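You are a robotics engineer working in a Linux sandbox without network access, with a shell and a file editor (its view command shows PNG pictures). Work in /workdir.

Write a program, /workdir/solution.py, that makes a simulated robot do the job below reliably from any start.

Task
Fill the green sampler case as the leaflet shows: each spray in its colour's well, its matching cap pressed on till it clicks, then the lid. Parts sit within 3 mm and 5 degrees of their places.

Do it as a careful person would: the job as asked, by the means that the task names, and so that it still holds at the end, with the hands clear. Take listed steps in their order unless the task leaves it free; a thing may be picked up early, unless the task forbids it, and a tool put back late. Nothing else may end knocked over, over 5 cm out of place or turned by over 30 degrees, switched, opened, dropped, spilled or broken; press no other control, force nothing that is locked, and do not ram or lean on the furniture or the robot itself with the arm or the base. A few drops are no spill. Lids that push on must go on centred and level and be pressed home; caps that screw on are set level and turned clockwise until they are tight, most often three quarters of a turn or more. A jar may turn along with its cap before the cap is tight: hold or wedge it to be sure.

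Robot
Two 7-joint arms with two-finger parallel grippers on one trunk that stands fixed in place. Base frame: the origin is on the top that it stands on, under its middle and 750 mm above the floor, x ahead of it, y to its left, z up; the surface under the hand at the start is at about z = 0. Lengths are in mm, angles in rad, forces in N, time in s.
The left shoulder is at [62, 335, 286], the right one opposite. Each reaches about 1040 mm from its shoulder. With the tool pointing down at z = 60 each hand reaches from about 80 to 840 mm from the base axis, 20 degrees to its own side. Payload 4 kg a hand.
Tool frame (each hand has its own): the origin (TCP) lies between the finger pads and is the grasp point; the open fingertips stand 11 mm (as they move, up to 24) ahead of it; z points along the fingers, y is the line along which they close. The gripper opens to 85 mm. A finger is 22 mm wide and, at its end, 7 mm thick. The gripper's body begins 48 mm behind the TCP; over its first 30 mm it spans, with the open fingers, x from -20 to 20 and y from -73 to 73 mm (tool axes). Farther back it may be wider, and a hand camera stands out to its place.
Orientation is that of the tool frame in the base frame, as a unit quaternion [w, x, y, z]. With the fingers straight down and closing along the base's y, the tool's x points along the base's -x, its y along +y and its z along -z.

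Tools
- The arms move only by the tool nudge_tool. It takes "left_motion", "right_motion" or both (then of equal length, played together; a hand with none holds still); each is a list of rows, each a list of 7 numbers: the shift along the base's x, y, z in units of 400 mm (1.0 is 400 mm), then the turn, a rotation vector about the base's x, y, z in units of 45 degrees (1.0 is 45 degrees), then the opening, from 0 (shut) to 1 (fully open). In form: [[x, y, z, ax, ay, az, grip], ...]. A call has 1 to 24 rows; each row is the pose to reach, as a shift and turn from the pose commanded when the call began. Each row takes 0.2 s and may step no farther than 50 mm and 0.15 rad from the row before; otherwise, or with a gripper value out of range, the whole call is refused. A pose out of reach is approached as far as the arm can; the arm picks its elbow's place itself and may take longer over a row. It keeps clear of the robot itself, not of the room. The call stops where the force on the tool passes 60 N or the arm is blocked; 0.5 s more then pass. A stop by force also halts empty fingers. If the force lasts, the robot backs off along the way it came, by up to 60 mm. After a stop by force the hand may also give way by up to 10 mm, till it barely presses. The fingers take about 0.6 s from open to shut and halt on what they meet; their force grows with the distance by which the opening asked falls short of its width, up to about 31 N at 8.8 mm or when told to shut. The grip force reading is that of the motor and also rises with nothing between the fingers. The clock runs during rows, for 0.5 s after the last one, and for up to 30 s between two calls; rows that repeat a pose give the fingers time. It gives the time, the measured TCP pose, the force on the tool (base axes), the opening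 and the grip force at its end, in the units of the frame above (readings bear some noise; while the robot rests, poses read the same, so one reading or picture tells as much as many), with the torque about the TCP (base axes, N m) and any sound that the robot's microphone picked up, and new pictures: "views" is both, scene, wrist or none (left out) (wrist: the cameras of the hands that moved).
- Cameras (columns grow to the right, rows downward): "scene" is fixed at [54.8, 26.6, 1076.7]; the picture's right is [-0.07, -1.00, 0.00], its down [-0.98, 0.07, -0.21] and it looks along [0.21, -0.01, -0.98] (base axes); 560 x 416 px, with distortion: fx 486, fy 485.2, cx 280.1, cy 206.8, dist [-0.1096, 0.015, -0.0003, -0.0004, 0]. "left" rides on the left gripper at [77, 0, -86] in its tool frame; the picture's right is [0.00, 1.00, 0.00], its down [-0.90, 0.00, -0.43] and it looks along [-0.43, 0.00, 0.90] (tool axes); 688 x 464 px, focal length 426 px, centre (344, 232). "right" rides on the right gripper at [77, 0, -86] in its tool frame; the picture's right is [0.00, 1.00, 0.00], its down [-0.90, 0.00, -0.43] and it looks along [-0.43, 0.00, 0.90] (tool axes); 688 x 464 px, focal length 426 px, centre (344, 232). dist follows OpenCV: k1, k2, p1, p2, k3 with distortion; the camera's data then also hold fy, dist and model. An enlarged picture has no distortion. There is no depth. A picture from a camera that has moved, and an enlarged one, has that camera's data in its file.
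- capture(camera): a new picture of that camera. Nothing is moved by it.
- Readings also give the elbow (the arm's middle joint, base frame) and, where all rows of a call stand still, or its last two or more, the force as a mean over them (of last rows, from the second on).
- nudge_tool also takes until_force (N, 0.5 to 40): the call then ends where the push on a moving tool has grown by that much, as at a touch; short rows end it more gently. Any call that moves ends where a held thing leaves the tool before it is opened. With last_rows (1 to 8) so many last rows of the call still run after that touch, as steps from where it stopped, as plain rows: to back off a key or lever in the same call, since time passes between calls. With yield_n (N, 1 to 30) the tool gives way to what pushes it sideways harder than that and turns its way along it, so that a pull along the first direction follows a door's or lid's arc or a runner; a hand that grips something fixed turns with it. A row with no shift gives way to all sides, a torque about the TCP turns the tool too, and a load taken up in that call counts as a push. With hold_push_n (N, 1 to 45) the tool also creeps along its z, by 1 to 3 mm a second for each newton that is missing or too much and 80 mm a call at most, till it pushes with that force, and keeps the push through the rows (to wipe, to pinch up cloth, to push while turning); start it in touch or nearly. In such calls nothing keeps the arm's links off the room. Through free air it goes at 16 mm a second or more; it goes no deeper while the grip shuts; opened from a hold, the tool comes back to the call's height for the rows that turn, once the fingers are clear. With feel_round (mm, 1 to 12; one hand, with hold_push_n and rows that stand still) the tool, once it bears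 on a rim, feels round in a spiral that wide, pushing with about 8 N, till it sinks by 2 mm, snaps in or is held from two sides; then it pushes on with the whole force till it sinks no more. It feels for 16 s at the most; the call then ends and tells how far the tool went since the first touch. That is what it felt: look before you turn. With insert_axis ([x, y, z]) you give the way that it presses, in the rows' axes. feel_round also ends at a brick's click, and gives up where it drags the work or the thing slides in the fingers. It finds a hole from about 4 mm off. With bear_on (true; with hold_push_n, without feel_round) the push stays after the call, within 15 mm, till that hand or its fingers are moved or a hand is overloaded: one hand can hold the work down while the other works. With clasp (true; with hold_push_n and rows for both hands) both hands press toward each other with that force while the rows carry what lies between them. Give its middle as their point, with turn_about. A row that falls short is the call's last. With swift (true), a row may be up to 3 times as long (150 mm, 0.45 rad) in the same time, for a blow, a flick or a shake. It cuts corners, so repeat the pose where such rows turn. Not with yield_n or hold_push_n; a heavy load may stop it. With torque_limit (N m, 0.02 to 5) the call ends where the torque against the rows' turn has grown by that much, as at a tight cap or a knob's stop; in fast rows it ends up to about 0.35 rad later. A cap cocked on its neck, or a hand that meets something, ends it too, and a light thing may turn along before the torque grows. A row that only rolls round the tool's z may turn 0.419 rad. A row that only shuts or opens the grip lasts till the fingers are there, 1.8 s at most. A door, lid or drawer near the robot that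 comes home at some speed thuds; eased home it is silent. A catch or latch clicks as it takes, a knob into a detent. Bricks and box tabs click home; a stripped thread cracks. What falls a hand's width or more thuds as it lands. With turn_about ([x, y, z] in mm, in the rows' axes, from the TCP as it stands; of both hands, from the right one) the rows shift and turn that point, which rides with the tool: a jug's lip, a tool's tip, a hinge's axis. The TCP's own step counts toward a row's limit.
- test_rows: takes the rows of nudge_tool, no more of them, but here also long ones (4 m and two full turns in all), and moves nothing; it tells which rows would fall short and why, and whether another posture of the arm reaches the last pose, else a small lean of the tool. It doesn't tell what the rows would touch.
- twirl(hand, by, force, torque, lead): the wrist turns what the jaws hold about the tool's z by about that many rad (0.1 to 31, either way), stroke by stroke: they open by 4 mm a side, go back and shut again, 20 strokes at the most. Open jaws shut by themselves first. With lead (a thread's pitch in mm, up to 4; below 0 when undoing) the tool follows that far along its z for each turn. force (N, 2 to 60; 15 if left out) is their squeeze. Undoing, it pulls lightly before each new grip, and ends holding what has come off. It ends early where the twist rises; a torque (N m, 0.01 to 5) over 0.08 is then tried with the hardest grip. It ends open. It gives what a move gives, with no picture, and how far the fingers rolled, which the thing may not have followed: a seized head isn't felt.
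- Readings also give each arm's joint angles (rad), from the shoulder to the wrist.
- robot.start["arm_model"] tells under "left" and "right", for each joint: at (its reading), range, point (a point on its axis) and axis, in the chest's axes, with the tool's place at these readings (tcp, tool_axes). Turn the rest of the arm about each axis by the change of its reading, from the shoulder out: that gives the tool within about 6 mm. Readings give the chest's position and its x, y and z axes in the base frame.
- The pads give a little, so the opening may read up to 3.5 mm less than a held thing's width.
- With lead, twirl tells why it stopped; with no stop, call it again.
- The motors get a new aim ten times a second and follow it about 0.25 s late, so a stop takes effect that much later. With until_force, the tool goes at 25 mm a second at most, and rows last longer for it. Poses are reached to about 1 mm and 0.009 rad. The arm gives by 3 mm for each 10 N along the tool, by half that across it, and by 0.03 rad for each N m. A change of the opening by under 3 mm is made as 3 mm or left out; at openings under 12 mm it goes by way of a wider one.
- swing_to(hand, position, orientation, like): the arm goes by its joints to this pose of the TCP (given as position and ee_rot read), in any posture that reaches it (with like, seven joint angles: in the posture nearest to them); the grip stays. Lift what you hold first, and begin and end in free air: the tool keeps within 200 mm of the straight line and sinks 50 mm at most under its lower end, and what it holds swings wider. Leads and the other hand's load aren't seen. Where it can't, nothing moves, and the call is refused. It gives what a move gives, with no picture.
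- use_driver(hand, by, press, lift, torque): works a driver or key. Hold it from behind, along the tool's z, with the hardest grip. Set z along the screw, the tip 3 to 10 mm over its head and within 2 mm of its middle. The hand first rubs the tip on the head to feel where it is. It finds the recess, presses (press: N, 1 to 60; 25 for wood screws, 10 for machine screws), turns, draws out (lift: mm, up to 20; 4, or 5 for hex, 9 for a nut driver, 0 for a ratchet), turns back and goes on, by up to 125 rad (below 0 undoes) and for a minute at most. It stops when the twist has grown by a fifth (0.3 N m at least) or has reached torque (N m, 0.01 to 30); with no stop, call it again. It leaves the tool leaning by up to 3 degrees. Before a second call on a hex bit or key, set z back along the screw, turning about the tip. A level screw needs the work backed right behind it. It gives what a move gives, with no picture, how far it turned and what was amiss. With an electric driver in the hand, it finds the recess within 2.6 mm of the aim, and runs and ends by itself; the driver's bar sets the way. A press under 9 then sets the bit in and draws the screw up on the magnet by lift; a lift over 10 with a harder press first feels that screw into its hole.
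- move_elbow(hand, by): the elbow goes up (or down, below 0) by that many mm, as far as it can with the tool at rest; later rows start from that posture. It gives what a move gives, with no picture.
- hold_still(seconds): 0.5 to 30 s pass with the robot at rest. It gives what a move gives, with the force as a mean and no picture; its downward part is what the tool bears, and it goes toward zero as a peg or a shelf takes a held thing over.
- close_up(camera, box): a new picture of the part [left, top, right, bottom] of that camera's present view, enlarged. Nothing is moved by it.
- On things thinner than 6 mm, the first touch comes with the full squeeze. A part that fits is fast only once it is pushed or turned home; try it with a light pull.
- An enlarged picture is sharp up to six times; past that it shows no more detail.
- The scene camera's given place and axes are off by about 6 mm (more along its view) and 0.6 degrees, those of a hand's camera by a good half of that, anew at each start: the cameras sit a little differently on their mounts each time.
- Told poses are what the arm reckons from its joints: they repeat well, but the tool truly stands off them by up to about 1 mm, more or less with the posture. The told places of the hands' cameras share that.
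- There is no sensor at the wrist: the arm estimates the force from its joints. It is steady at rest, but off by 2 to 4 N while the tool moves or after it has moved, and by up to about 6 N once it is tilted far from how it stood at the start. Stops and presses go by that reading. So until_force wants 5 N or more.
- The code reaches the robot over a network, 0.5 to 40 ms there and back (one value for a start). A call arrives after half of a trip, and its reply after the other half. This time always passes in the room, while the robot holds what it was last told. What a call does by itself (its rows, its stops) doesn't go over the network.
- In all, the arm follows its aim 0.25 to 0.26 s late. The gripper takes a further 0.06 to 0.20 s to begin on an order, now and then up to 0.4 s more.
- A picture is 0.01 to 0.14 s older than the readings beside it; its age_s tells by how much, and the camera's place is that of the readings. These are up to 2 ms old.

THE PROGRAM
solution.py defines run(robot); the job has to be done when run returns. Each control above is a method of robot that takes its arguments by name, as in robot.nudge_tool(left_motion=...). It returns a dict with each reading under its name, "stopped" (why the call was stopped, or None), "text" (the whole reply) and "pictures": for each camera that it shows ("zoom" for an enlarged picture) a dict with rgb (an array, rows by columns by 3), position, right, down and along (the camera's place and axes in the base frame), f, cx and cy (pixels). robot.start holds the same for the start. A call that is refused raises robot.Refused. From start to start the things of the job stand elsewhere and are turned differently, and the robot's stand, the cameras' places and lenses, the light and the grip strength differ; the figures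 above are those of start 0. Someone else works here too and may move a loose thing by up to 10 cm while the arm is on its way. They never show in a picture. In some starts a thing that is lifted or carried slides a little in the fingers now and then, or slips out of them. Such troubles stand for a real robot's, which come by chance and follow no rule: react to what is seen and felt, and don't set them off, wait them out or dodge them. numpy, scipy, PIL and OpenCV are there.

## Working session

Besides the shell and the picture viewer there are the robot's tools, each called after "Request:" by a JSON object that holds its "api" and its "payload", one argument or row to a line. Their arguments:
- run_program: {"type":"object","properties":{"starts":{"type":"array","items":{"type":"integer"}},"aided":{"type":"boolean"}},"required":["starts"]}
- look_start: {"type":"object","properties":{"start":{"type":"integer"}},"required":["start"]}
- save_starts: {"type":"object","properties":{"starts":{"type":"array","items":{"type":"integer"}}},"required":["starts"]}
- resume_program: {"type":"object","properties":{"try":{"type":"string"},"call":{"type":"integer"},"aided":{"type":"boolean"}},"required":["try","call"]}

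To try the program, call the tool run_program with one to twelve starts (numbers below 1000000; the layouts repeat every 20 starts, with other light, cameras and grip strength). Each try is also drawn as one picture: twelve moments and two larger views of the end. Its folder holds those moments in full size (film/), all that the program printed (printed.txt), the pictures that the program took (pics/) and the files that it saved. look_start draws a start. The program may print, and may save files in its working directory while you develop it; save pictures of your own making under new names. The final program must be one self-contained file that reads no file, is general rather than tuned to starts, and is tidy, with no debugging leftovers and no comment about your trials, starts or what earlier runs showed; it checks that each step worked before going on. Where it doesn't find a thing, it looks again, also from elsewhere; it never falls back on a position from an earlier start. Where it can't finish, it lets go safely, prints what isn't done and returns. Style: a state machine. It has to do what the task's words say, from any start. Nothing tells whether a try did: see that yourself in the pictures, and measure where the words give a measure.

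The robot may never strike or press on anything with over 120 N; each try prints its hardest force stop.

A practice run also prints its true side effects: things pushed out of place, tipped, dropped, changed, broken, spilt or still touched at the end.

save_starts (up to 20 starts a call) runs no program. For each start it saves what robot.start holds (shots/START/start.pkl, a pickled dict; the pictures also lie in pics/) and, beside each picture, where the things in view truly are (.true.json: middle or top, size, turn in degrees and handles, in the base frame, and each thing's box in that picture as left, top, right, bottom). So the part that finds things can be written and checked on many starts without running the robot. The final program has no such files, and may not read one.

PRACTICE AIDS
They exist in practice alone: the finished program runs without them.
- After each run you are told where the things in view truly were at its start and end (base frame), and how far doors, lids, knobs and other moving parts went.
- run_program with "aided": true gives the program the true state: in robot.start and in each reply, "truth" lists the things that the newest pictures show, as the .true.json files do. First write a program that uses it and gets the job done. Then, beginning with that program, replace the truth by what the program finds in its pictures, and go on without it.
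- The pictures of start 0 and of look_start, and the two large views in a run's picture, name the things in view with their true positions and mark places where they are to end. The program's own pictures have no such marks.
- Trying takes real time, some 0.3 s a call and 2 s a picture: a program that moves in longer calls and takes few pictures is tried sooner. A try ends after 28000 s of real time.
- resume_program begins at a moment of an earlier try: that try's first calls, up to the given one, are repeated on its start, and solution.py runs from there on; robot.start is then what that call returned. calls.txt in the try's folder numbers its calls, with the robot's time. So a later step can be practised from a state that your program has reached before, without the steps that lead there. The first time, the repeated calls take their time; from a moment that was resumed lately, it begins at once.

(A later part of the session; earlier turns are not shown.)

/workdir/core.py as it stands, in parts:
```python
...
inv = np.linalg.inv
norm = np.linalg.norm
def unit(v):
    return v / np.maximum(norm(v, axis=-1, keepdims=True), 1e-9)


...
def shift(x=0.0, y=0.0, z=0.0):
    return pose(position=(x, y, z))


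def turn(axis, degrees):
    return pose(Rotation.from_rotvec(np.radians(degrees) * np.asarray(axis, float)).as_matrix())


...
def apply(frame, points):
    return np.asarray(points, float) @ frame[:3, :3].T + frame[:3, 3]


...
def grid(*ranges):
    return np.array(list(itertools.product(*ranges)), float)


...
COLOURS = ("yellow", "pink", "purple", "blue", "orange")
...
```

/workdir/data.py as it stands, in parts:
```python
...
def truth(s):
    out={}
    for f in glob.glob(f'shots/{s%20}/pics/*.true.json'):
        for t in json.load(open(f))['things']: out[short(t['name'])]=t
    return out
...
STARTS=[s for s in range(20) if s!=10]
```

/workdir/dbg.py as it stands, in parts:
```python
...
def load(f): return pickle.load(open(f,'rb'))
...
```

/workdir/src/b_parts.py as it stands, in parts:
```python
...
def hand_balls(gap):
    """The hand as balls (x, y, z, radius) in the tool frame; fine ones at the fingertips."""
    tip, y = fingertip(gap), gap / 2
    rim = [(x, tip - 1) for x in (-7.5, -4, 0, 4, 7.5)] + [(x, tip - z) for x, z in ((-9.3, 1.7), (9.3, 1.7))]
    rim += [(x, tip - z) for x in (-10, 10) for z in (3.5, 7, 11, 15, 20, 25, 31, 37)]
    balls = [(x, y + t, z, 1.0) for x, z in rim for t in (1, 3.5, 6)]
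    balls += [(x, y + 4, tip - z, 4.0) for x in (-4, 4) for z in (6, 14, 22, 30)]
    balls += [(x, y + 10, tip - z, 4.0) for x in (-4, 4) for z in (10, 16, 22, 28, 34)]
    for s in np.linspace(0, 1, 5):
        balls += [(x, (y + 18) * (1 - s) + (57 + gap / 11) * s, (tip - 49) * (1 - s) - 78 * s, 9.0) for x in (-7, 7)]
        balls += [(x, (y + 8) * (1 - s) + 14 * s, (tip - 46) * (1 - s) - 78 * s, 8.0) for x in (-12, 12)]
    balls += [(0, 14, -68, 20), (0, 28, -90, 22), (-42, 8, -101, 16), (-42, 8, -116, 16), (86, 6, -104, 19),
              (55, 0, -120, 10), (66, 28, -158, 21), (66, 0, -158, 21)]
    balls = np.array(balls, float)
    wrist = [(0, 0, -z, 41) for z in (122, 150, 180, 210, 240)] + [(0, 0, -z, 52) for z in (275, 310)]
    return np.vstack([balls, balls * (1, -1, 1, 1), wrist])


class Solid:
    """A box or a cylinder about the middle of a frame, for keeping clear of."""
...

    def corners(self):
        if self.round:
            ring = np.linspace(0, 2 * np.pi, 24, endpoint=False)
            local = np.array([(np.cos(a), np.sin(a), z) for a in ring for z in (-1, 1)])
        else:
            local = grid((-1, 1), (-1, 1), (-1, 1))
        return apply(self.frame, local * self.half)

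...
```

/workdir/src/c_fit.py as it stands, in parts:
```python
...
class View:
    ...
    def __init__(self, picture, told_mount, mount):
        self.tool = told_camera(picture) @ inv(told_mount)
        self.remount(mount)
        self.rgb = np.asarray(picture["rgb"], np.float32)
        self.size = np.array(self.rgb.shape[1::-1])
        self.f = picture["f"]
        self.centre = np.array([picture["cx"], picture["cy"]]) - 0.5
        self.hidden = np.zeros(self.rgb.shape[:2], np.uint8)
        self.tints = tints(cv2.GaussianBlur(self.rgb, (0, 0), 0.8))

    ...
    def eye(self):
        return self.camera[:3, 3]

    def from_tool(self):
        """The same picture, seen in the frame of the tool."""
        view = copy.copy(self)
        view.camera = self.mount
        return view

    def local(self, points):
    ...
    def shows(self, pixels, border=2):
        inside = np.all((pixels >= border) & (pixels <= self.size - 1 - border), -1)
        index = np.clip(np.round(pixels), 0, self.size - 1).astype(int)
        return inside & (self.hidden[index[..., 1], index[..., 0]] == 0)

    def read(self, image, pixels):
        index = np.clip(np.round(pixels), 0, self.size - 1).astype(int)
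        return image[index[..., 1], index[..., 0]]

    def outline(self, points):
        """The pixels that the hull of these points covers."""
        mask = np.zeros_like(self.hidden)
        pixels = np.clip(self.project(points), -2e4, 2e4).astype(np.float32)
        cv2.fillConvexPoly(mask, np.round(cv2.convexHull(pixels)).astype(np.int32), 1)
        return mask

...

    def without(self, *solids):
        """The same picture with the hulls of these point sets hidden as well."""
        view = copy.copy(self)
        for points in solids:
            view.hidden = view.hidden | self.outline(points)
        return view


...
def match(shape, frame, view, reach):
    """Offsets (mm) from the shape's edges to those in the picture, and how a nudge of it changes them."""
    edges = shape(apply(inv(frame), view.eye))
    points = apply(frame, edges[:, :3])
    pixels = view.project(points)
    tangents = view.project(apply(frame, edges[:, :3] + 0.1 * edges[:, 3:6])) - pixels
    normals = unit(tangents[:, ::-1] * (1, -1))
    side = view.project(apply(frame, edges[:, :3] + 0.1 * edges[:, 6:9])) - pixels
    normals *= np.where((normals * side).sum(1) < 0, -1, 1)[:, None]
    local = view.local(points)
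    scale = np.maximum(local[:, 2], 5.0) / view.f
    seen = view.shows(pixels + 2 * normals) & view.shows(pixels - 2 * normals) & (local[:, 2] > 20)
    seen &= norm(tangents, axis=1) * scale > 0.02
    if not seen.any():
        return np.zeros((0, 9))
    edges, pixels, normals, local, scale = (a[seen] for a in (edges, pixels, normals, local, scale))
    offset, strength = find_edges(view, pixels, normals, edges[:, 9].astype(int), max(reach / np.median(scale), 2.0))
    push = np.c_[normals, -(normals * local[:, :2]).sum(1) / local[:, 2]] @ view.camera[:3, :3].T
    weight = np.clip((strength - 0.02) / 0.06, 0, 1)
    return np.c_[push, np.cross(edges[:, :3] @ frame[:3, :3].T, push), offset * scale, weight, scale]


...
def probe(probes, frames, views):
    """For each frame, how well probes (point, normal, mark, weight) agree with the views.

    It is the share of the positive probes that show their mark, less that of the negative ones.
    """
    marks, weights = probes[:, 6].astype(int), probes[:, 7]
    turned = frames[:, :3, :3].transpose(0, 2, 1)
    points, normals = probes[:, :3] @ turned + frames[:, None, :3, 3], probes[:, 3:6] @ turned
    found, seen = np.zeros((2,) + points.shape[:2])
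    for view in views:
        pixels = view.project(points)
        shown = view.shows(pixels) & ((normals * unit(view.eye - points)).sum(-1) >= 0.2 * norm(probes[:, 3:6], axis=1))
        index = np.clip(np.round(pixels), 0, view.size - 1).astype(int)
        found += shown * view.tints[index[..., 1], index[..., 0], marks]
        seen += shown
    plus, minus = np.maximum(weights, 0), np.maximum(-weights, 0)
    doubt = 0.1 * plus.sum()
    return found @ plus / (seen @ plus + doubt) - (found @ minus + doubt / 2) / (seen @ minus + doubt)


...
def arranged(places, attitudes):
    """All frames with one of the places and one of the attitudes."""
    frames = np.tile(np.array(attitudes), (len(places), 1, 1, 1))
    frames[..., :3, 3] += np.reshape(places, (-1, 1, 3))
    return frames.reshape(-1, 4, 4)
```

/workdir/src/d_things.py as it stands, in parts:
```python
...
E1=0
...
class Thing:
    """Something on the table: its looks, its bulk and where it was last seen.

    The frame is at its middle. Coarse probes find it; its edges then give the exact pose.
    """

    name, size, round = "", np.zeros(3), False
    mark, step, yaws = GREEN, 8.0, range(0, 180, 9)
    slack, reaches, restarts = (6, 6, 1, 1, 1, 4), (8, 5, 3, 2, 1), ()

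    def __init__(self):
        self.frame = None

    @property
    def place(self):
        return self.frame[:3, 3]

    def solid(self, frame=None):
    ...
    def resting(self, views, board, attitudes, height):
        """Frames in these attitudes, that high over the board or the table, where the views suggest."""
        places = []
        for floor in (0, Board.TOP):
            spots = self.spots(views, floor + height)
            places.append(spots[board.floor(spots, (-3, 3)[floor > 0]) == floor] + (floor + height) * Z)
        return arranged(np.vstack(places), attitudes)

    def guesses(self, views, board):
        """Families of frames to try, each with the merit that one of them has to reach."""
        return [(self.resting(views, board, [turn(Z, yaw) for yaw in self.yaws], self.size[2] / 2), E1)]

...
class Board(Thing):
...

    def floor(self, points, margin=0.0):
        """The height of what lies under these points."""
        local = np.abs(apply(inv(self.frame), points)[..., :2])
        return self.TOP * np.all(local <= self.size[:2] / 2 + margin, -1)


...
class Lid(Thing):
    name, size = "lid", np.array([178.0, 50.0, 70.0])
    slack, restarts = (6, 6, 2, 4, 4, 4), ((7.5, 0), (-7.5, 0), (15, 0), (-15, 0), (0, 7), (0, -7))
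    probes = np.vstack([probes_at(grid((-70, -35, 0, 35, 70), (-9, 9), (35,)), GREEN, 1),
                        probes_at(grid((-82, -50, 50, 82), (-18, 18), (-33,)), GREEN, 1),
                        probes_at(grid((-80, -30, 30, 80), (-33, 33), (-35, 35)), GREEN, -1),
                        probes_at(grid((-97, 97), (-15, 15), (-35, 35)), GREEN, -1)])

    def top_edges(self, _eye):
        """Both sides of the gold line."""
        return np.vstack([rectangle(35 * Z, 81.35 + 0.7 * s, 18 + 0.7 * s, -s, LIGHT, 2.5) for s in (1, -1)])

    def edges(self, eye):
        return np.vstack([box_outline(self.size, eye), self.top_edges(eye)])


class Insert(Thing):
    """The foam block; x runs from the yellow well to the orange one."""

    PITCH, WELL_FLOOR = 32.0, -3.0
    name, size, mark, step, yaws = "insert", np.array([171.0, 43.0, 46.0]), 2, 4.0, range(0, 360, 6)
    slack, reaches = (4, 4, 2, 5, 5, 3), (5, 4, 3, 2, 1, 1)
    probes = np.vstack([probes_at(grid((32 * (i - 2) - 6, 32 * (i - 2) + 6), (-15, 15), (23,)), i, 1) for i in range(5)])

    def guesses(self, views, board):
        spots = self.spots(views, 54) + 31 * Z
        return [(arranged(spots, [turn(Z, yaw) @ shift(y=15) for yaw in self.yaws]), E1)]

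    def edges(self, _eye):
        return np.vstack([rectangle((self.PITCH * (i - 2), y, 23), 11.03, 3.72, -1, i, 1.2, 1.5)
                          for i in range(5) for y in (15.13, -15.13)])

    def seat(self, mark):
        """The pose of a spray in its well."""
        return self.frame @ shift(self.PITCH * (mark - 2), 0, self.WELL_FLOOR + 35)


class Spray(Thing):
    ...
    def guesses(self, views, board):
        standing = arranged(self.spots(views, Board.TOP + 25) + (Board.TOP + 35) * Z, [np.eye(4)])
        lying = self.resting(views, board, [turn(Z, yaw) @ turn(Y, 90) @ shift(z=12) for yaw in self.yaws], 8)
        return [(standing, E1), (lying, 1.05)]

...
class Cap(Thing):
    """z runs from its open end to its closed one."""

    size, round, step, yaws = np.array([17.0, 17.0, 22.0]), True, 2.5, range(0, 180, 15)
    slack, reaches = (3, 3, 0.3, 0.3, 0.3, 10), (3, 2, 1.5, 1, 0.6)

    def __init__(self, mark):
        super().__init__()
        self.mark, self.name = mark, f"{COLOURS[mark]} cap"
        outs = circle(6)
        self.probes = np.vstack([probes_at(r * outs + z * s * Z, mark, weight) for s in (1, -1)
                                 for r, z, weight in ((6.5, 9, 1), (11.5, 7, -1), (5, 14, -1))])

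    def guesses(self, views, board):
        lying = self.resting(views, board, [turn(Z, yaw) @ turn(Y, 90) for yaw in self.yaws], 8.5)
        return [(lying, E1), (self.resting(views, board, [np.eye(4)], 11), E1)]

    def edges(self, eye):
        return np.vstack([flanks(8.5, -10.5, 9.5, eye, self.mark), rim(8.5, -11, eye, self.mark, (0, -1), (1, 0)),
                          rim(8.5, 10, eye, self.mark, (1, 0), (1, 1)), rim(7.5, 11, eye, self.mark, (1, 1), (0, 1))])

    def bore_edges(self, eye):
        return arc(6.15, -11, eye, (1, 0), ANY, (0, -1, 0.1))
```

```bash
cd /workdir; cat src/e_arm.py x_survey.py t_find.py tf.sh data.py dbg.py
```

```text
# --------------------------------------------------------------------------- the arms


class Trouble(Exception):
    """A step did not go as planned; the job takes stock and tries again."""


class Kinematics:
    """A shoulder-elbow-wrist model of one arm, for choosing postures and checking ways."""

    def __init__(self, model, chest, outward):
        points = np.array(model["point"] + [model["tcp"]], float)
        axes, tool = unit(np.array(model["axis"], float)), np.array(model["tool_axes"], float).T
        for i, at in enumerate(model["at"]):
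            back = Rotation.from_rotvec(-at * axes[i]).as_matrix()
            points[i + 1:] = (points[i + 1:] - points[i]) @ back.T + points[i]
            axes[i + 1:], tool = axes[i + 1:] @ back.T, back @ tool
        self.shoulder = points[1] + chest
        self.lengths = np.diff(points[[1, 3, 5, 7], 2])
        self.signs, self.tool = np.sign(axes.sum(1)), tool
        self.limits = np.array(model["range"], float)
        self.swivels = np.radians(outward * np.arange(-40, 70.1, 2.0))
        self.liked = np.radians(outward * 15)

    def forward(self, joints):
        """The elbow, the wrist and the tool's pose."""
        frame, places = shift(*self.shoulder), []
        for i, value in enumerate(np.degrees(joints * self.signs)):
            frame = frame @ turn(Y if i % 2 else Z, value)
            if i in (2, 4, 6):
                frame = frame @ shift(z=self.lengths[i // 2 - 1])
                places.append(frame[:3, 3])
        return places[0], places[1], frame @ pose(self.tool)

    @staticmethod
    def euler(m):
        first, last = np.arctan2(m[:, 1, 2], m[:, 0, 2]), np.arctan2(m[:, 2, 1], -m[:, 2, 0])
        bend = np.arccos(np.clip(m[:, 2, 2], -1, 1))
        return np.c_[first, bend, last], np.c_[first - np.copysign(np.pi, first), -bend, last - np.copysign(np.pi, last)]

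    def solutions(self, target):
        """Joint angles for a pose over all elbow places, and how awkward each is."""
        upper, fore, hand = self.lengths
        reach = target[:3, 3] - hand * target[:3, 2] - self.shoulder
        span = norm(reach)
        bend = (span ** 2 - upper ** 2 - fore ** 2) / (2 * upper * fore)
        if abs(bend) >= 1:
            return np.zeros((1, 7)), np.array([np.inf])
        way = reach / span
        up = unit(Z - way * way[2])
        out = (span ** 2 + upper ** 2 - fore ** 2) / (2 * span)
        elbows = out * way + np.sqrt(upper ** 2 - out ** 2) * (
            np.outer(np.cos(self.swivels), up) + np.outer(np.sin(self.swivels), np.cross(up, way)))
        z_upper, z_fore = elbows / upper, (reach - elbows) / fore
        hinge = unit(np.cross(z_upper, z_fore))
        upper_axes, fore_axes = (np.stack([np.cross(hinge, z), hinge, z], 2) for z in (z_upper, z_fore))
        wrist_axes = fore_axes.transpose(0, 2, 1) @ target[:3, :3] @ self.tool.T
        joints = np.vstack([np.c_[a, np.full(len(a), np.arccos(bend)), b]
                            for a in self.euler(upper_axes) for b in self.euler(wrist_axes)]) * self.signs
        return joints, self.awkward(joints) + np.tile(np.abs(self.swivels - self.liked), 4)

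    def awkward(self, joints):
        spare = np.minimum(joints - self.limits[:, 0], self.limits[:, 1] - joints)
        spare = spare - (0.25, 0.25, 0.25, 0.08, 0.25, 0.15, 0.25)
        cost = 4 * np.maximum(0.25 - spare, 0).sum(-1) + 3 * np.maximum(0.4 - np.abs(joints[..., 5]), 0)
        return np.where(spare.min(-1) > 0, cost, np.inf)

    def posture(self, target, near=None):
        """The most comfortable joint angles for a pose, and their cost (inf if there are none)."""
        joints, cost = self.solutions(target)
        cost = cost + 0.5 * (joints[:, 1] < 0) + 0.5 * (joints[:, 5] < 0)
        if near is not None:
            cost = cost + 0.15 * np.abs(joints - near).max(1)
        best = np.argmin(cost)
        return joints[best], cost[best]

    def trace(self, joints, frames):
        """The postures that the arm passes when it follows these poses, or None if it can't."""
        passed = []
        for frame in frames:
            options, cost = self.solutions(frame)
            best = np.argmin(norm(options - joints, axis=1))
            if not np.isfinite(cost[best]) or np.abs(options[best] - joints).max() > 0.5:
                return None
            joints = options[best]
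            passed.append(joints)
        return passed

    def link_balls(self, joints):
        elbow, wrist, _ = self.forward(joints)
        points = np.vstack([np.linspace(self.shoulder, elbow, 8)[3:], np.linspace(elbow, wrist, 7)[1:]])
        return np.c_[points, np.full(len(points), 52.0)]


def between(start, end, stride=40.0, degrees=7.0):
    """Poses in even steps after the start, up to the end."""
    way, spin = end[:3, 3] - start[:3, 3], rotvec(end[:3, :3] @ start[:3, :3].T)
    count = max(1, int(np.ceil(max(norm(way) / stride, np.degrees(norm(spin)) / degrees))))
    return [pose(Rotation.from_rotvec(spin * s).as_matrix() @ start[:3, :3], start[:3, 3] + way * s)
            for s in np.arange(1, count + 1) / count]


def through(waypoints, **pace):
    return [frame for a, b in zip(waypoints, waypoints[1:]) for frame in between(a, b, **pace)]


def raised(frame, z):
    return moved(frame, Z * max(0.0, z - frame[2, 3]))


class Link:
    """The robot and its latest readings."""

    def __init__(self, robot):
        self.robot, self.readings = robot, dict(robot.start)

    def call(self, control, **arguments):
        try:
            reply = getattr(self.robot, control)(**arguments)
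        except self.robot.Refused as refusal:
            raise Trouble(f"{control} was refused: {refusal}") from None
        self.readings.update(reply)
        return reply


class Arm:
    """One arm: its moves, its fingers and its camera."""

    def __init__(self, link, name):
        self.link, self.name = link, name
        self.side = 1 if name == "left" else -1
        start = link.robot.start
        self.model = Kinematics(start["arm_model"][name], np.array(start["chest position"]), self.side)
        self.aim, self.opening = self.pose, OPEN
        self.mount = self.told_mount = NOMINAL_MOUNT
        self.load = []  # what the fingers hold, as solids in the tool frame

    def reading(self, key):
        return np.array(self.link.readings[f"{self.name}_{key}"], float)

    @property
    def pose(self):
        return pose(Rotation.from_quat(np.roll(self.reading("ee_rot"), -1)).as_matrix(), self.reading("position"))

    @property
    def joints(self):
        return self.reading("joint angles")

    @property
    def gap(self):
        return float(self.reading("finger_gap"))

    def solids(self):
        """The arm as it stands, for the other one to keep clear of."""
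        elbow, wrist, _ = self.model.forward(self.joints)
        links = [(self.model.shoulder, elbow, 104), (elbow, wrist, 104), (wrist, self.pose[:3, 3], 190)]
        return [Solid(along((a + b) / 2, b - a), (d, d, norm(b - a) + 80), True) for a, b, d in links]

    # ---- moves

    def follow(self, frames, settle=0, free=True, **options):
        """Plays poses as rows. After a free move the aim is drawn toward what the arm reads."""
        frames = list(frames) + [frames[-1]] * settle
        while frames:
            batch, frames = frames[:24], frames[24:]
            rows = [[*((f[:3, 3] - self.aim[:3, 3]) / 400), *(rotvec(f[:3, :3] @ self.aim[:3, :3].T) / (np.pi / 4)),
                     self.opening / OPEN] for f in batch]
            reply = self.link.call("nudge_tool", **{self.name + "_motion": np.array(rows).tolist()}, **options)
            self.aim = batch[-1]
            off = inv(self.aim) @ self.pose
            short = free and (norm(off[:3, 3]) > 4 or norm(rotvec(off[:3, :3])) > 0.04)
            if reply["stopped"] or short:
                self.aim = self.pose
                if free:
                    raise Trouble(f"the {self.name} arm stopped short ({reply['stopped'] or 'out of reach'})")
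                return reply
        if free and settle:
            self.aim = self.aim @ twist(0.3 * untwist(off))
        return reply

    def line(self, target, stride=40.0, settle=2, **options):
        return self.follow(between(self.aim, target, stride), settle, **options)

    def set_opening(self, opening, rows=1):
        self.opening = float(np.clip(opening, 0, OPEN))
        return self.follow([self.aim] * rows, free=False)

    def swing(self, target, joints):
        reply = self.link.call("swing_to", hand=self.name, position=target[:3, 3].tolist(), like=joints.tolist(),
                               orientation=np.roll(Rotation.from_matrix(target[:3, :3]).as_quat(), 1).tolist())
        self.aim = target
        if reply["stopped"] or norm(self.pose[:3, 3] - target[:3, 3]) > 4:
            self.aim = self.pose
            raise Trouble(f"the {self.name} arm's swing stopped short ({reply['stopped']})")

    def balls(self):
        return np.vstack([hand_balls(self.gap)] + [solid.balls() for solid in self.load])

    def keeps_clear(self, frames, postures, solids, margin):
        """Whether a way keeps the margin; near its ends, as much as the ends do."""
        gaps = clearance(self.balls(), frames, solids)
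        places = np.array(frames)[:, :3, 3]
        needed = np.full(len(frames), float(margin))
        for end in (0, -1):
            needed = np.minimum(needed, gaps[end] - 0.5 + 0.2 * norm(places - places[end], axis=1))
        links = np.vstack([self.model.link_balls(joints) for joints in postures[::2]])
        return np.all(gaps >= needed) and clearance(links, np.eye(4), solids)[0] > 5

    def straight_way(self, waypoints, solids, joints):
        """The posture at the end of a way by rows, or None if it is not free."""
        postures = self.model.trace(joints, through(waypoints, stride=25, degrees=6))
        fine = [waypoints[0]] + through(waypoints, stride=12, degrees=4)
        return postures[-1] if postures and self.keeps_clear(fine, postures, solids, 14) else None

    def travel(self, target, solids):
        """Takes the tool to a pose by the lowest way that keeps clear of the solids."""
        start, kin = self.aim, self.model
        best = kin.posture(target)[1]
        if not np.isfinite(best):
            raise Trouble(f"a pose is out of the {self.name} arm's reach")
        for height in (0, 130, 180, 240, 320):
            a, b = raised(start, height), raised(target, height)
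            for way in self.routes(start, a, b, target):
                end = self.straight_way(way, solids, self.joints)
                if end is not None:
                    options, cost = kin.solutions(target)
                    if cost[np.argmin(norm(options - end, axis=1))] < best + 0.6:
                        return self.follow(through(way), settle=3)
        for height in (180, 260, 340, 420):
            a, b = raised(start, height), raised(target, height)
            for a, b in ((a, b), (self.drawn_in(a), self.drawn_in(b))):
                if self.swing_way(start, a, b, target, solids):
                    return None
        raise Trouble(f"the {self.name} arm finds no free way")

    @staticmethod
    def routes(start, a, b, target):
        """The way over a and b that turns the short way round, then the one that rolls the long way."""
        yield [start, a, b, target]
        spin = rotvec(b[:3, :3] @ a[:3, :3].T)
        if abs(spin[2]) > 1.5:
            middle = pose(Rotation.from_rotvec(spin / 2).as_matrix() @ a[:3, :3], (a[:3, 3] + b[:3, 3]) / 2)
            yield [start, a, middle @ turn(Z, 180), b, target]

    def drawn_in(self, frame):
        """The same pose, over the open middle of this arm's side."""
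        return pose(frame[:3, :3], (320, 230 * self.side, frame[2, 3]))

    def swing_way(self, start, a, b, target, solids):
        """Goes by rows to a, by the joints to b and by rows to the target, if all that is free."""
        kin = self.model
        first, last = [start, raised(start, a[2, 3]), a], [b, raised(target, b[2, 3]), target]
        at_a = self.joints if np.allclose(start, a) else self.straight_way(first, solids, self.joints)
        at_b = self.straight_way(last[::-1], solids, kin.posture(target, self.joints)[0])
        if at_a is None or at_b is None:
            return False
        postures = np.linspace(at_a, at_b, 3 + int(np.abs(at_a - at_b).max() / 0.06))
        frames = np.array([kin.forward(joints)[2] for joints in postures])
        chord = np.linspace(a[:3, 3], b[:3, 3], len(frames))
        if (norm(frames[:, :3, 3] - chord, axis=1).max() > 180 or frames[:, 2, 3].min() < chord[:, 2].min() - 40
                or clearance(self.balls(), frames, solids).min() < 35 or not self.keeps_clear(frames, postures, solids, 0)):
            return False
        if not np.allclose(start, a):
            self.follow(through(first))
        self.swing(b, at_b)
        self.follow(through(last), settle=3)
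        return True

    # ---- the camera

    def calibrate(self, shots):
        """Learns the camera's place from (picture, tool pose) pairs taken with open fingers."""
        told = np.array([inv(tool) @ told_camera(picture) for picture, tool in shots])
        self.told_mount = pose(Rotation.from_matrix(told[:, :3, :3]).mean().as_matrix(), told[:, :3, 3].mean(0))
        mount = camera_mount([View(picture, self.told_mount, self.told_mount) for picture, _ in shots])
        if mount is None:
            raise Trouble(f"the {self.name} camera could not be calibrated")
        self.mount = mount

    def snap(self):
        return self.link.call("capture", camera=self.name)["pictures"][self.name]

    def view(self, picture):
        view = View(picture, self.told_mount, self.mount)
        in_tool = view.from_tool()
        for hull in hand_hulls(self.gap):
            view.hidden |= in_tool.outline(hull)
        view.hidden = cv2.dilate(view.hidden, np.ones((3, 3), np.uint8), iterations=int(1 + view.f / 426))
        return view

    def look(self, at=None, span=None):
        """A picture; with a point and a span (mm), an enlarged one of that much around the point."""
        box = None
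        if at is not None:
            camera = self.pose @ self.mount
            local = apply(inv(camera), at)
            whole = self.link.robot.start["pictures"][self.name]
            size = np.array(whole["rgb"].shape[1::-1], float)
            half = size / 2 * max(whole["f"] * span / max(local[2], 1) / size[1], 1 / 6)
            if local[2] > 30 and half[1] < size[1] / 2:
                middle = np.clip(whole["f"] * local[:2] / local[2] + size / 2, half, size - half)
                box = np.r_[middle - half, middle + half].tolist()
        return self.view(self.link.call("close_up", camera=self.name, box=box)["pictures"]["zoom"] if box else self.snap())

import pickle
def run(robot):
    np.set_printoptions(precision=2,suppress=True,linewidth=150)
    link=Link(robot); A={h:Arm(link,h) for h in ('left','right')}
    world=[TABLE]+FIXTURES+[Solid(shift(400,0,50),(700,1000,100)),Solid(shift(620,0,135),(340,700,270))]
    def sol(a): return world+[s for b in A.values() if b is not a for s in b.solids()]
    shots={h:[(robot.start['pictures'][h],A[h].pose)] for h in A}
    print('start',[a.pose[:3,3] for a in A.values()],[a.joints for a in A.values()])
    order=sorted(A.values(),key=lambda a:a.side*a.pose[1,3])
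    for a in order: a.line(raised(a.aim,350),settle=0)
    for k,(x,y,z,yaw,pitch) in enumerate([(350,210,390,0,25),(380,210,310,0,0),(330,210,310,55,-8)]):
        for a in order:
            t0=link.readings['time']
            a.travel(level((x,y*a.side,z),180+yaw*a.side)@turn(Y,pitch)@DOWN,sol(a))
            shots[a.name].append((a.snap(),a.pose)); print(a.name,k,round(link.readings['time']-t0,1),a.joints)
    for a in order:
        a.calibrate(shots[a.name]); print(a.told_mount[:3,3],a.mount[:3,3])
        for k,(p,_) in enumerate(shots[a.name]):
            v=a.view(p); pickle.dump(dict(vars(v),rgb=v.rgb.astype(np.uint8)),open(f'{a.name}{k}.pkl','wb'))
from data import *
import sys,time,collections,pickle
np.set_printoptions(precision=1,suppress=True,linewidth=170)
def detect(vs,false=True):
    out={}
    hide=lambda vs,th:[v.without(th.solid().corners()) for v in vs] if th.frame is not None else vs
    def go(th,views,b):
        th.frame,sh=th.find(views,b); f=0
        if false and th.frame is not None and b is not None:
            big=Solid(th.frame,th.size+6,th.round).corners(); f=th.find([v.without(big) for v in views],b)[1]
        out[th.name]=(th,sh,f); return th
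    B=go(Board(),vs[::3],None); sharpen_mount(vs[:3],B); sharpen_mount(vs[3:],B); B.frame=B.refine(B.frame,vs)[0]; L=go(Leaflet(),vs[::3],None); vs=[v.steep() for v in vs]
    vs=hide(vs,L)
    for th in [Lid(),Case(),Insert()]: vs=hide(vs,go(th,vs,B))
    for i in range(5): go(Spray(i),vs,B)
    for i in range(5): go(Cap(i),hide(vs,out[COLOURS[i]+' spray'][0]),B)
    return out
if __name__=='__main__':
  S=collections.defaultdict(list)
  for s in [int(a) for a in sys.argv[1:]] or STARTS:
    vs=views(s,(1,2,3)); t=truth(s); out=detect(vs); line=f'{s}'
    pickle.dump({k:o[0].frame for k,o in out.items()},open(f'my/found{s}.pkl','wb'))
    for k,(th,sh,f) in out.items():
        if th.frame is None: line+=f' | {k} MISSING'; continue
        S[k.split()[-1]].append((sh,f))
        if k not in t: continue
        c=np.array(t[k]['centre'],float); p=th.place
        if k=='leaflet': p=apply(th.frame,(96,0,133))
        if k=='board': p=p+6.5*Z
        e=norm(p-c); dy=0
        if not th.round: dy=(heading(th.frame)-t[k]['yaw']-90*(k=='leaflet')+90)%180-90
        else: dy=abs(90-angle(th.frame[:3,2],Z))-abs(90-t[k]['tilt'])
        if e>2.5 or abs(dy)>(5 if th.round else 1): line+=f' | {k} {p-c} {dy:.1f} sh{sh:.2f}'
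    print(line,flush=True)
  for k,a in S.items(): a=np.array(a); print(k,'true',np.percentile(a[:,0],[0,10,50]).round(2).tolist(),'false',np.percentile(a[:,1],[50,90,100]).round(2).tolist())
export OMP_NUM_THREADS=1 OPENBLAS_NUM_THREADS=1
python3 t_find.py 0 1 2 3 4 5 6 7 8 9 > my/a.txt &  python3 t_find.py 11 12 13 14 15 16 17 18 19 > my/b.txt; wait; cat my/a.txt my/b.txt | cut -c1-300
import glob,json,dbg,numpy as np
from core import *
def truth(s):
    out={}
    for f in glob.glob(f'shots/{s%20}/pics/*.true.json'):
        for t in json.load(open(f))['things']: out[short(t['name'])]=t
    return out
def short(n):
    w=n.split()
    return w[0]+' cap' if w[-1]=='cap' else w[0]+' spray' if w[-1]=='spray' else w[-1]
def views(s,ks=(1,2,3)):
    d=glob.glob(f'runs/009_start{s}')+glob.glob(f'runs/01[01]_start{s}')
    return [dbg.view(f'{d[0]}/{h}{k}.pkl') for h in ('left','right') for k in ks]
STARTS=[s for s in range(20) if s!=10]
import pickle,cv2,numpy as np
def load(f): return pickle.load(open(f,'rb'))
def draw(view,items,k=1,gamma=1.0):
    "items: (shape, frame, bgr)"
    from core import apply,inv
    im=(255*(view.rgb[...,::-1]/255)**gamma).astype(np.uint8)
    im[view.hidden>0]=(im[view.hidden>0]*0.6+np.array([60,0,60])).astype(np.uint8)
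    im=cv2.resize(im,None,fx=k,fy=k,interpolation=cv2.INTER_CUBIC)
    for shape,T,col in items:
        e=shape(apply(inv(T),view.eye)); 
        for u,v in (view.project(apply(T,e[:,:3]))+.5)*k-.5:
            if abs(u)<1e4 and abs(v)<1e4: cv2.circle(im,(int(round(u*16)),int(round(v*16))),12,col,-1,cv2.LINE_AA,4)
    return im
def tile(ims,cols,out):
    h=max(i.shape[0] for i in ims); w=max(i.shape[1] for i in ims)
    ims=[cv2.copyMakeBorder(i,0,h-i.shape[0],0,w-i.shape[1],0) for i in ims]
    while len(ims)%cols: ims.append(ims[0]*0)
    cv2.imwrite(out,np.vstack([np.hstack(ims[i:i+cols]) for i in range(0,len(ims),cols)]))
def view(f):
    from core import View,tints
    d=load(f); v=View.__new__(View); v.__dict__.update(d); v.rgb=v.rgb.astype(np.float32); v.tints=tints(cv2.GaussianBlur(v.rgb,(0,0),0.8)); return v
```

View /workdir/start0/pics/000_scene.png

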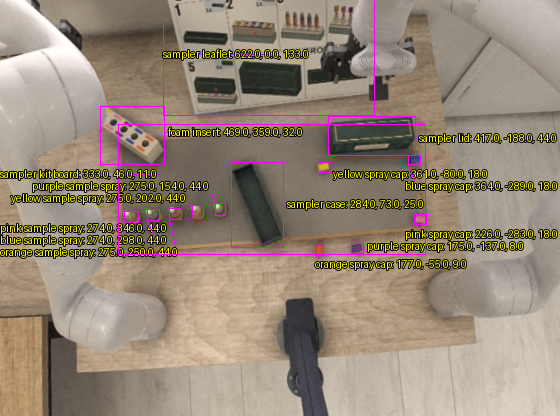

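```bash
cd /workdir; ls runs; ls runs/011*/ | head -40; cat shots/0/pics/*scene*.true.json | head -c 3500
```

```text
002_start0
003_start0
004_start0
005_start0
005_start1
005_start5
005_start8
006_start0
007_start0
008_start0
009_start0
009_start1
009_start2
009_start3
010_start10
010_start11
010_start4
010_start5
010_start6
010_start7
010_start8
010_start9
011_start12
011_start13
011_start14
011_start15
011_start16
011_start17
011_start18
011_start19
runs/011_start12/:
calls.txt
film
film.png
left0.pkl
left1.pkl
left2.pkl
left3.pkl
pics
printed.txt
right0.pkl
right1.pkl
right2.pkl
right3.pkl
solution.py

runs/011_start13/:
calls.txt
film
film.png
left0.pkl
left1.pkl
left2.pkl
left3.pkl
pics
printed.txt
right0.pkl
right1.pkl
right2.pkl
right3.pkl
solution.py

runs/011_start14/:
calls.txt
film
film.png
left0.pkl
left1.pkl
left2.pkl
left3.pkl
{"time_s": 0.0, "things": [{"name": "sampler case", "centre": [284.0, 73.0, 25.0], "size": [178.0, 50.0, 32.0], "yaw": -162.0, "tilt": 0, "foot_top_z": [9.0, 41.0], "box": [231, 162, 283, 247]}, {"name": "foam insert", "centre": [469.0, 359.0, 32.0], "size": [171.0, 43.0, 46.0], "yaw": -129.0, "tilt": 7, "foot_top_z": [0.0, 63.0], "box": [100, 106, 164, 164]}, {"name": "sampler lid", "centre": [417.0, -188.0, 44.0], "size": [178.0, 50.0, 70.0], "yaw": -90.0, "tilt": 0, "foot_top_z": [9.0, 79.0], "box": [328, 116, 415, 155]}, {"name": "yellow sample spray", "centre": [275.0, 202.0, 44.0], "size": [16.0, 16.0, 70.0], "yaw": -90.0, "tilt": 0, "foot_top_z": [9.0, 79.0], "box": [192, 205, 203, 217]}, {"name": "pink sample spray", "centre": [274.0, 346.0, 44.0], "size": [16.0, 16.0, 70.0], "yaw": -90.0, "tilt": 0, "foot_top_z": [9.0, 79.0], "box": [124, 211, 138, 222]}, {"name": "purple sample spray", "centre": [275.0, 154.0, 44.0], "size":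 [16.0, 16.0, 70.0], "yaw": -90.0, "tilt": 0, "foot_top_z": [9.0, 79.0], "box": [215, 203, 225, 215]}, {"name": "blue sample spray", "centre": [274.0, 298.0, 44.0], "size": [16.0, 16.0, 70.0], "yaw": -90.0, "tilt": 0, "foot_top_z": [9.0, 79.0], "box": [147, 209, 159, 220]}, {"name": "orange sample spray", "centre": [275.0, 250.0, 44.0], "size": [16.0, 16.0, 70.0], "yaw": -90.0, "tilt": 0, "foot_top_z": [9.0, 79.0], "box": [169, 208, 181, 219]}, {"name": "yellow spray cap", "centre": [361.0, -80.0, 18.0], "size": [17.0, 17.0, 22.0], "yaw": -169.0, "tilt": 90, "foot_top_z": [9.0, 26.0], "box": [317, 162, 329, 172]}, {"name": "pink spray cap", "centre": [226.0, -283.0, 18.0], "size": [17.0, 17.0, 22.0], "yaw": 167.0, "tilt": 90, "foot_top_z": [9.0, 26.0], "box": [414, 214, 426, 224]}, {"name": "purple spray cap", "centre": [175.0, -137.0, 8.0], "size": [17.0, 17.0, 22.0], "yaw": -166.0, "tilt": 90, "foot_top_z": [-2.0, 19.0], "box": [351, 243, 363, 253]}, {"name": "blue spray cap", "centre": [364.0, -289.0, 18.0], "size": [17.0, 17.0, 22.0], "yaw": -174.0, "tilt": 90, "foot_top_z": [9.0, 26.0], "box": [408, 155, 420, 164]}, {"name": "orange spray cap", "centre": [177.0, -55.0, 9.0], "size": [17.0, 17.0, 22.0], "yaw": 172.0, "tilt": 90, "foot_top_z": [0.0, 17.0], "box": [315, 245, 323, 255]}, {"name": "sampler leaflet", "centre": [622.0, 0.0, 133.0], "size": [420.0, 193.0, 265.0], "yaw": -87.0, "tilt": 0, "foot_top_z": [0.0, 265.0], "box": [163, -11, 374, 115]}, {"name": "sampler kit board", "centre": [333.0, 46.0, 11.0], "size": [680.0, 265.0, 21.0], "yaw": -90.0, "tilt": 0, "foot_top_z": [0.0, 21.0], "box": [118, 124, 425, 254]}]}
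```

```bash
cd /workdir; cat > t_rings.py <<'E'
from data import *
import pickle
P=[]
for s in STARTS:
    f=pickle.load(open(f'my/found{s}.pkl','rb')); t=truth(s)
    p=np.array([t[c+' spray']['centre'] for c in COLOURS if c+' spray' in t],float)
    l=apply(inv(f['board']),p); l=l[np.argsort(l[:,0])]
    if len(l)==5: P.append(l)
P=np.array(P); print(P.mean(0).round(1),P.std(0).round(1))
E
python3 t_rings.py; cat t_sp.py; cat runs/010_start10/printed.txt | tail -20
```

```text
[[-300.3  -57.3   39.8]
 [-252.3  -57.3   39.8]
 [-204.2  -57.3   39.8]
 [-156.2  -57.4   39.8]
 [-108.2  -57.4   39.8]] [[0.6 0.8 0.2]
 [0.6 0.7 0.2]
 [0.6 0.7 0.2]
 [0.6 0.6 0.1]
 [0.6 0.7 0.1]]
from data import *
np.set_printoptions(precision=2,suppress=True,linewidth=170)
ims=[]
for s in (2,6,12,17):
    vs=views(s); t=truth(s); B=Board(); B.frame=B.find(vs[::3],None)[0]; sharpen_mount(vs[:3],B); sharpen_mount(vs[3:],B); vs=[v.steep() for v in vs]
    for i in (0,3,4):
        sp=Spray(i); F=shift(*t[sp.name]['centre']); G,m=sp.refine(F,vs)
        print(s,sp.name,round(m,2),[round(probe(sp.probes,G[None],[v])[0],2) for v in vs[:3]],(G-F)[:3,3])
    for v in vs[:3]:
        im=dbg.draw(v,[],3); p=(v.project(t['orange spray']['centre'])*3).astype(int)
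        im=cv2.copyMakeBorder(im,800,800,800,800,0); ims.append(im[p[1]+800-120:p[1]+800+120,p[0]+800-260:p[0]+800+260])
dbg.tile(ims,3,'my/m.png')
start [array([497.1, 392. , 297.8]), array([372.1, -53.1, 341.1])] [array([ 0.5 ,  0.43,  0.97,  1.51, -0.36,  1.39, -2.65]), array([ 0.58,  0.26, -0.19,  1.45,  0.05,  1.44,  2.37])]
right 0 12.4 [-1.43  0.38 -2.43  1.9   0.63  1.33 -1.09]
Traceback (most recent call last):
  File "solution.py", line 705, in run
    a.travel(level((x,y*a.side,z),180+yaw*a.side)@turn(Y,pitch)@DOWN,sol(a))
    ~~~~~~~~^^^^^^^^^^^^^^^^^^^^^^^^^^^^^^^^^^^^^^^^^^^^^^^^^^^^^^^^^^^^^^^^
  File "solution.py", line 621, in travel
    raise Trouble(f"the {self.name} arm finds no free way")
<run_path>.Trouble: the left arm finds no free way
```

```bash
cd /workdir; python3 - <<'E'
import re
def sub(f,a,b,n=1):
    s=open(f).read(); assert s.count(a)>=1,(f,a); open(f,'w').write(s.replace(a,b) if n==0 else s.replace(a,b,n))
sub('src/b_parts.py','''    def corners(self):''','''    def blocks(self, points, eye):
        """Which of the points it hides from the eye."""
        start, end = apply(inv(self.frame), points), apply(inv(self.frame), eye)
        crossings = np.array([(s * self.half - start) / (end - start + 1e-9) for s in (-1, 1)])
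        enters, leaves = crossings.min(0).max(-1), crossings.max(0).min(-1)
        return (enters < leaves) & (leaves > 0) & (enters < 1)

    def corners(self):''')
sub('src/b_parts.py','''rim = [(x, tip - 1) for x in (-7.5, -4, 0, 4, 7.5)] + [(x, tip - z) for x, z in ((-9.3, 1.7), (9.3, 1.7))]
    rim += [(x, tip - z) for x in (-10, 10) for z in (3.5, 7, 11, 15, 20, 25, 31, 37)]''','''rim = [(x, tip - 1) for x in (-7, -3.5, 0, 3.5, 7)] + [(x, tip - z) for x in (-10, 10) for z in (1, 4, 7, 11, 15, 20, 25, 31, 37)]''')
sub('src/c_fit.py','''        self.hidden = np.zeros(self.rgb.shape[:2], np.uint8)
''','''        self.hidden, self.blockers = np.zeros(self.rgb.shape[:2], np.uint8), []
''')
sub('src/c_fit.py','''        view.camera = self.mount
        return view
''','''        view.camera, view.blockers = self.mount, []
        return view
''')
sub('src/c_fit.py','''    def read(self, image, pixels):''','''    def reaches(self, points):
        """Which of the points no solid hides."""
        return ~np.any([np.zeros(points.shape[:-1], bool)] + [solid.blocks(points, self.eye) for solid in self.blockers], 0)

    def read(self, image, pixels):''')
sub('src/c_fit.py','''    def without(self, *solids):
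        """The same picture with the hulls of these point sets hidden as well."""
        view = copy.copy(self)
        for points in solids:
            view.hidden = view.hidden | self.outline(points)
        return view
''','''    def without(self, solids):
        """The same picture with all that these solids cover hidden as well."""
        view = copy.copy(self)
        for solid in solids:
            view.hidden = view.hidden | self.outline(solid.corners())
        return view

    def among(self, solids):
        """The same picture with solids that hide what lies behind them."""
        view = copy.copy(self)
        view.blockers = self.blockers + list(solids)
        return view
''')
sub('src/c_fit.py','''    seen &= norm(tangents, axis=1) * scale > 0.02
''','''    seen &= (norm(tangents, axis=1) * scale > 0.02) & view.reaches(points)
''')
sub('src/c_fit.py','''        shown = view.shows(pixels) & ((normals * unit(view.eye - points)).sum(-1) >= 0.2 * norm(probes[:, 3:6], axis=1))
''','''        facing = (normals * unit(view.eye - points)).sum(-1) >= 0.3 * norm(probes[:, 3:6], axis=1)
        shown = view.shows(pixels) & facing & view.reaches(points)
''')
f='src/d_things.py'
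sub(f,'E1=0\n','')
sub(f,'''    slack, reaches, restarts = (6, 6, 1, 1, 1, 4), (8, 5, 3, 2, 1), ()
''','''    slack, reaches, restarts, enough = (6, 6, 1, 1, 1, 4), (8, 5, 3, 2, 1), (), 0.9
''')
sub(f,'self.size[2] / 2), E1)]','self.size[2] / 2), self.enough)]')
sub(f,'turn(Z, yaw) @ shift(y=15) for yaw in self.yaws]), E1)]','turn(Z, yaw) @ shift(y=15) for yaw in self.yaws]), self.enough)]')
sub(f,'''    name, size = "lid", np.array([178.0, 50.0, 70.0])''','''    name, size, enough = "lid", np.array([178.0, 50.0, 70.0]), 1.15''')
sub(f,'''    slack, reaches = (4, 4, 2, 5, 5, 3), (5, 4, 3, 2, 1, 1)''','''    slack, reaches, enough = (4, 4, 2, 5, 5, 3), (5, 4, 3, 2, 1, 1), 0.7''')
sub(f,'''        return [(standing, E1), (lying, 1.05)]''','''        ringed = arranged(board.rings() + 29 * Z, [np.eye(4)])
        return [(ringed, 0.45), (standing, self.enough), (lying, 1.05)]''')
sub(f,'''        return [(lying, E1), (self.resting(views, board, [np.eye(4)], 11), E1)]''','''        return [(lying, self.enough), (self.resting(views, board, [np.eye(4)], 11), self.enough)]''')
sub(f,'''    slack, reaches = (3, 3, 0.3, 0.3, 0.3, 10), (3, 2, 1.5, 1, 0.6)''','''    slack, reaches, enough = (3, 3, 0.3, 0.3, 0.3, 10), (3, 2, 1.5, 1, 0.6), 0.75''')
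sub(f,'''    def floor(self, points''','''    def rings(self):
        """The middles of the wooden rings that the sprays stand in."""
        return apply(self.frame, grid(-108.2 - 48 * np.arange(5), (-57.4,), (10.5,)))

    def solids(self):
        return [self.solid()] + [Solid(shift(*ring), (28, 28, 12), True) for ring in self.rings()]

    def floor(self, points''')
sub('t_find.py','v.without(th.solid().corners())','v.without([th.solid()])')
sub('t_find.py','big=Solid(th.frame,th.size+6,th.round).corners()','big=[Solid(th.frame,th.size+6,th.round)]')
sub('dbg.py','v.rgb=v.rgb.astype','v.blockers=d.get("blockers",[]); v.rgb=v.rgb.astype')
E
./build.sh; time sh tf.sh
```

```text
0
1
2
3
4
5 | lid [-0.7 -1.  -3.3] -0.3 sh1.72 | insert [-2.  -2.1  2.2] 0.7 sh1.26
6 | case [ 0.3 -5.  -0.5] 0.3 sh1.51
7
8
9
board true [1.16, 1.29, 1.46] false [0.0, 0.0, 0.0]
leaflet true [1.46, 1.64, 1.78] false [0.0, 0.0, 0.0]
lid true [1.48, 1.56, 1.65] false [0.0, 0.0, 0.0]
case true [1.39, 1.42, 1.54] false [0.0, 0.0, 0.0]
insert true [1.26, 1.33, 1.41] false [0.0, 0.0, 0.0]
spray true [0.71, 0.97, 1.16] false [0.0, 0.0, 0.0]
cap true [1.25, 1.38, 1.52] false [0.0, 0.0, 0.0]
11
12
13
14
15 | blue cap [-2.7 -0.5 -0.4] 0.1 sh1.58 | orange cap [-2.7 -0.3  0.1] -0.1 sh1.32
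16
17
18
19
board true [1.18, 1.29, 1.39] false [0.0, 0.0, 0.0]
leaflet true [1.63, 1.66, 1.72] false [0.0, 0.0, 0.0]
lid true [1.51, 1.58, 1.65] false [0.0, 0.0, 0.0]
case true [1.35, 1.42, 1.54] false [0.0, 0.0, 0.0]
insert true [1.13, 1.3, 1.41] false [0.0, 0.0, 0.0]
spray true [0.78, 0.89, 1.07] false [0.0, 0.0, 0.46]
cap true [1.22, 1.35, 1.52] false [0.0, 0.0, 0.0]
real	2m40.368s
user	4m55.765s
sys	0m1.667s
```

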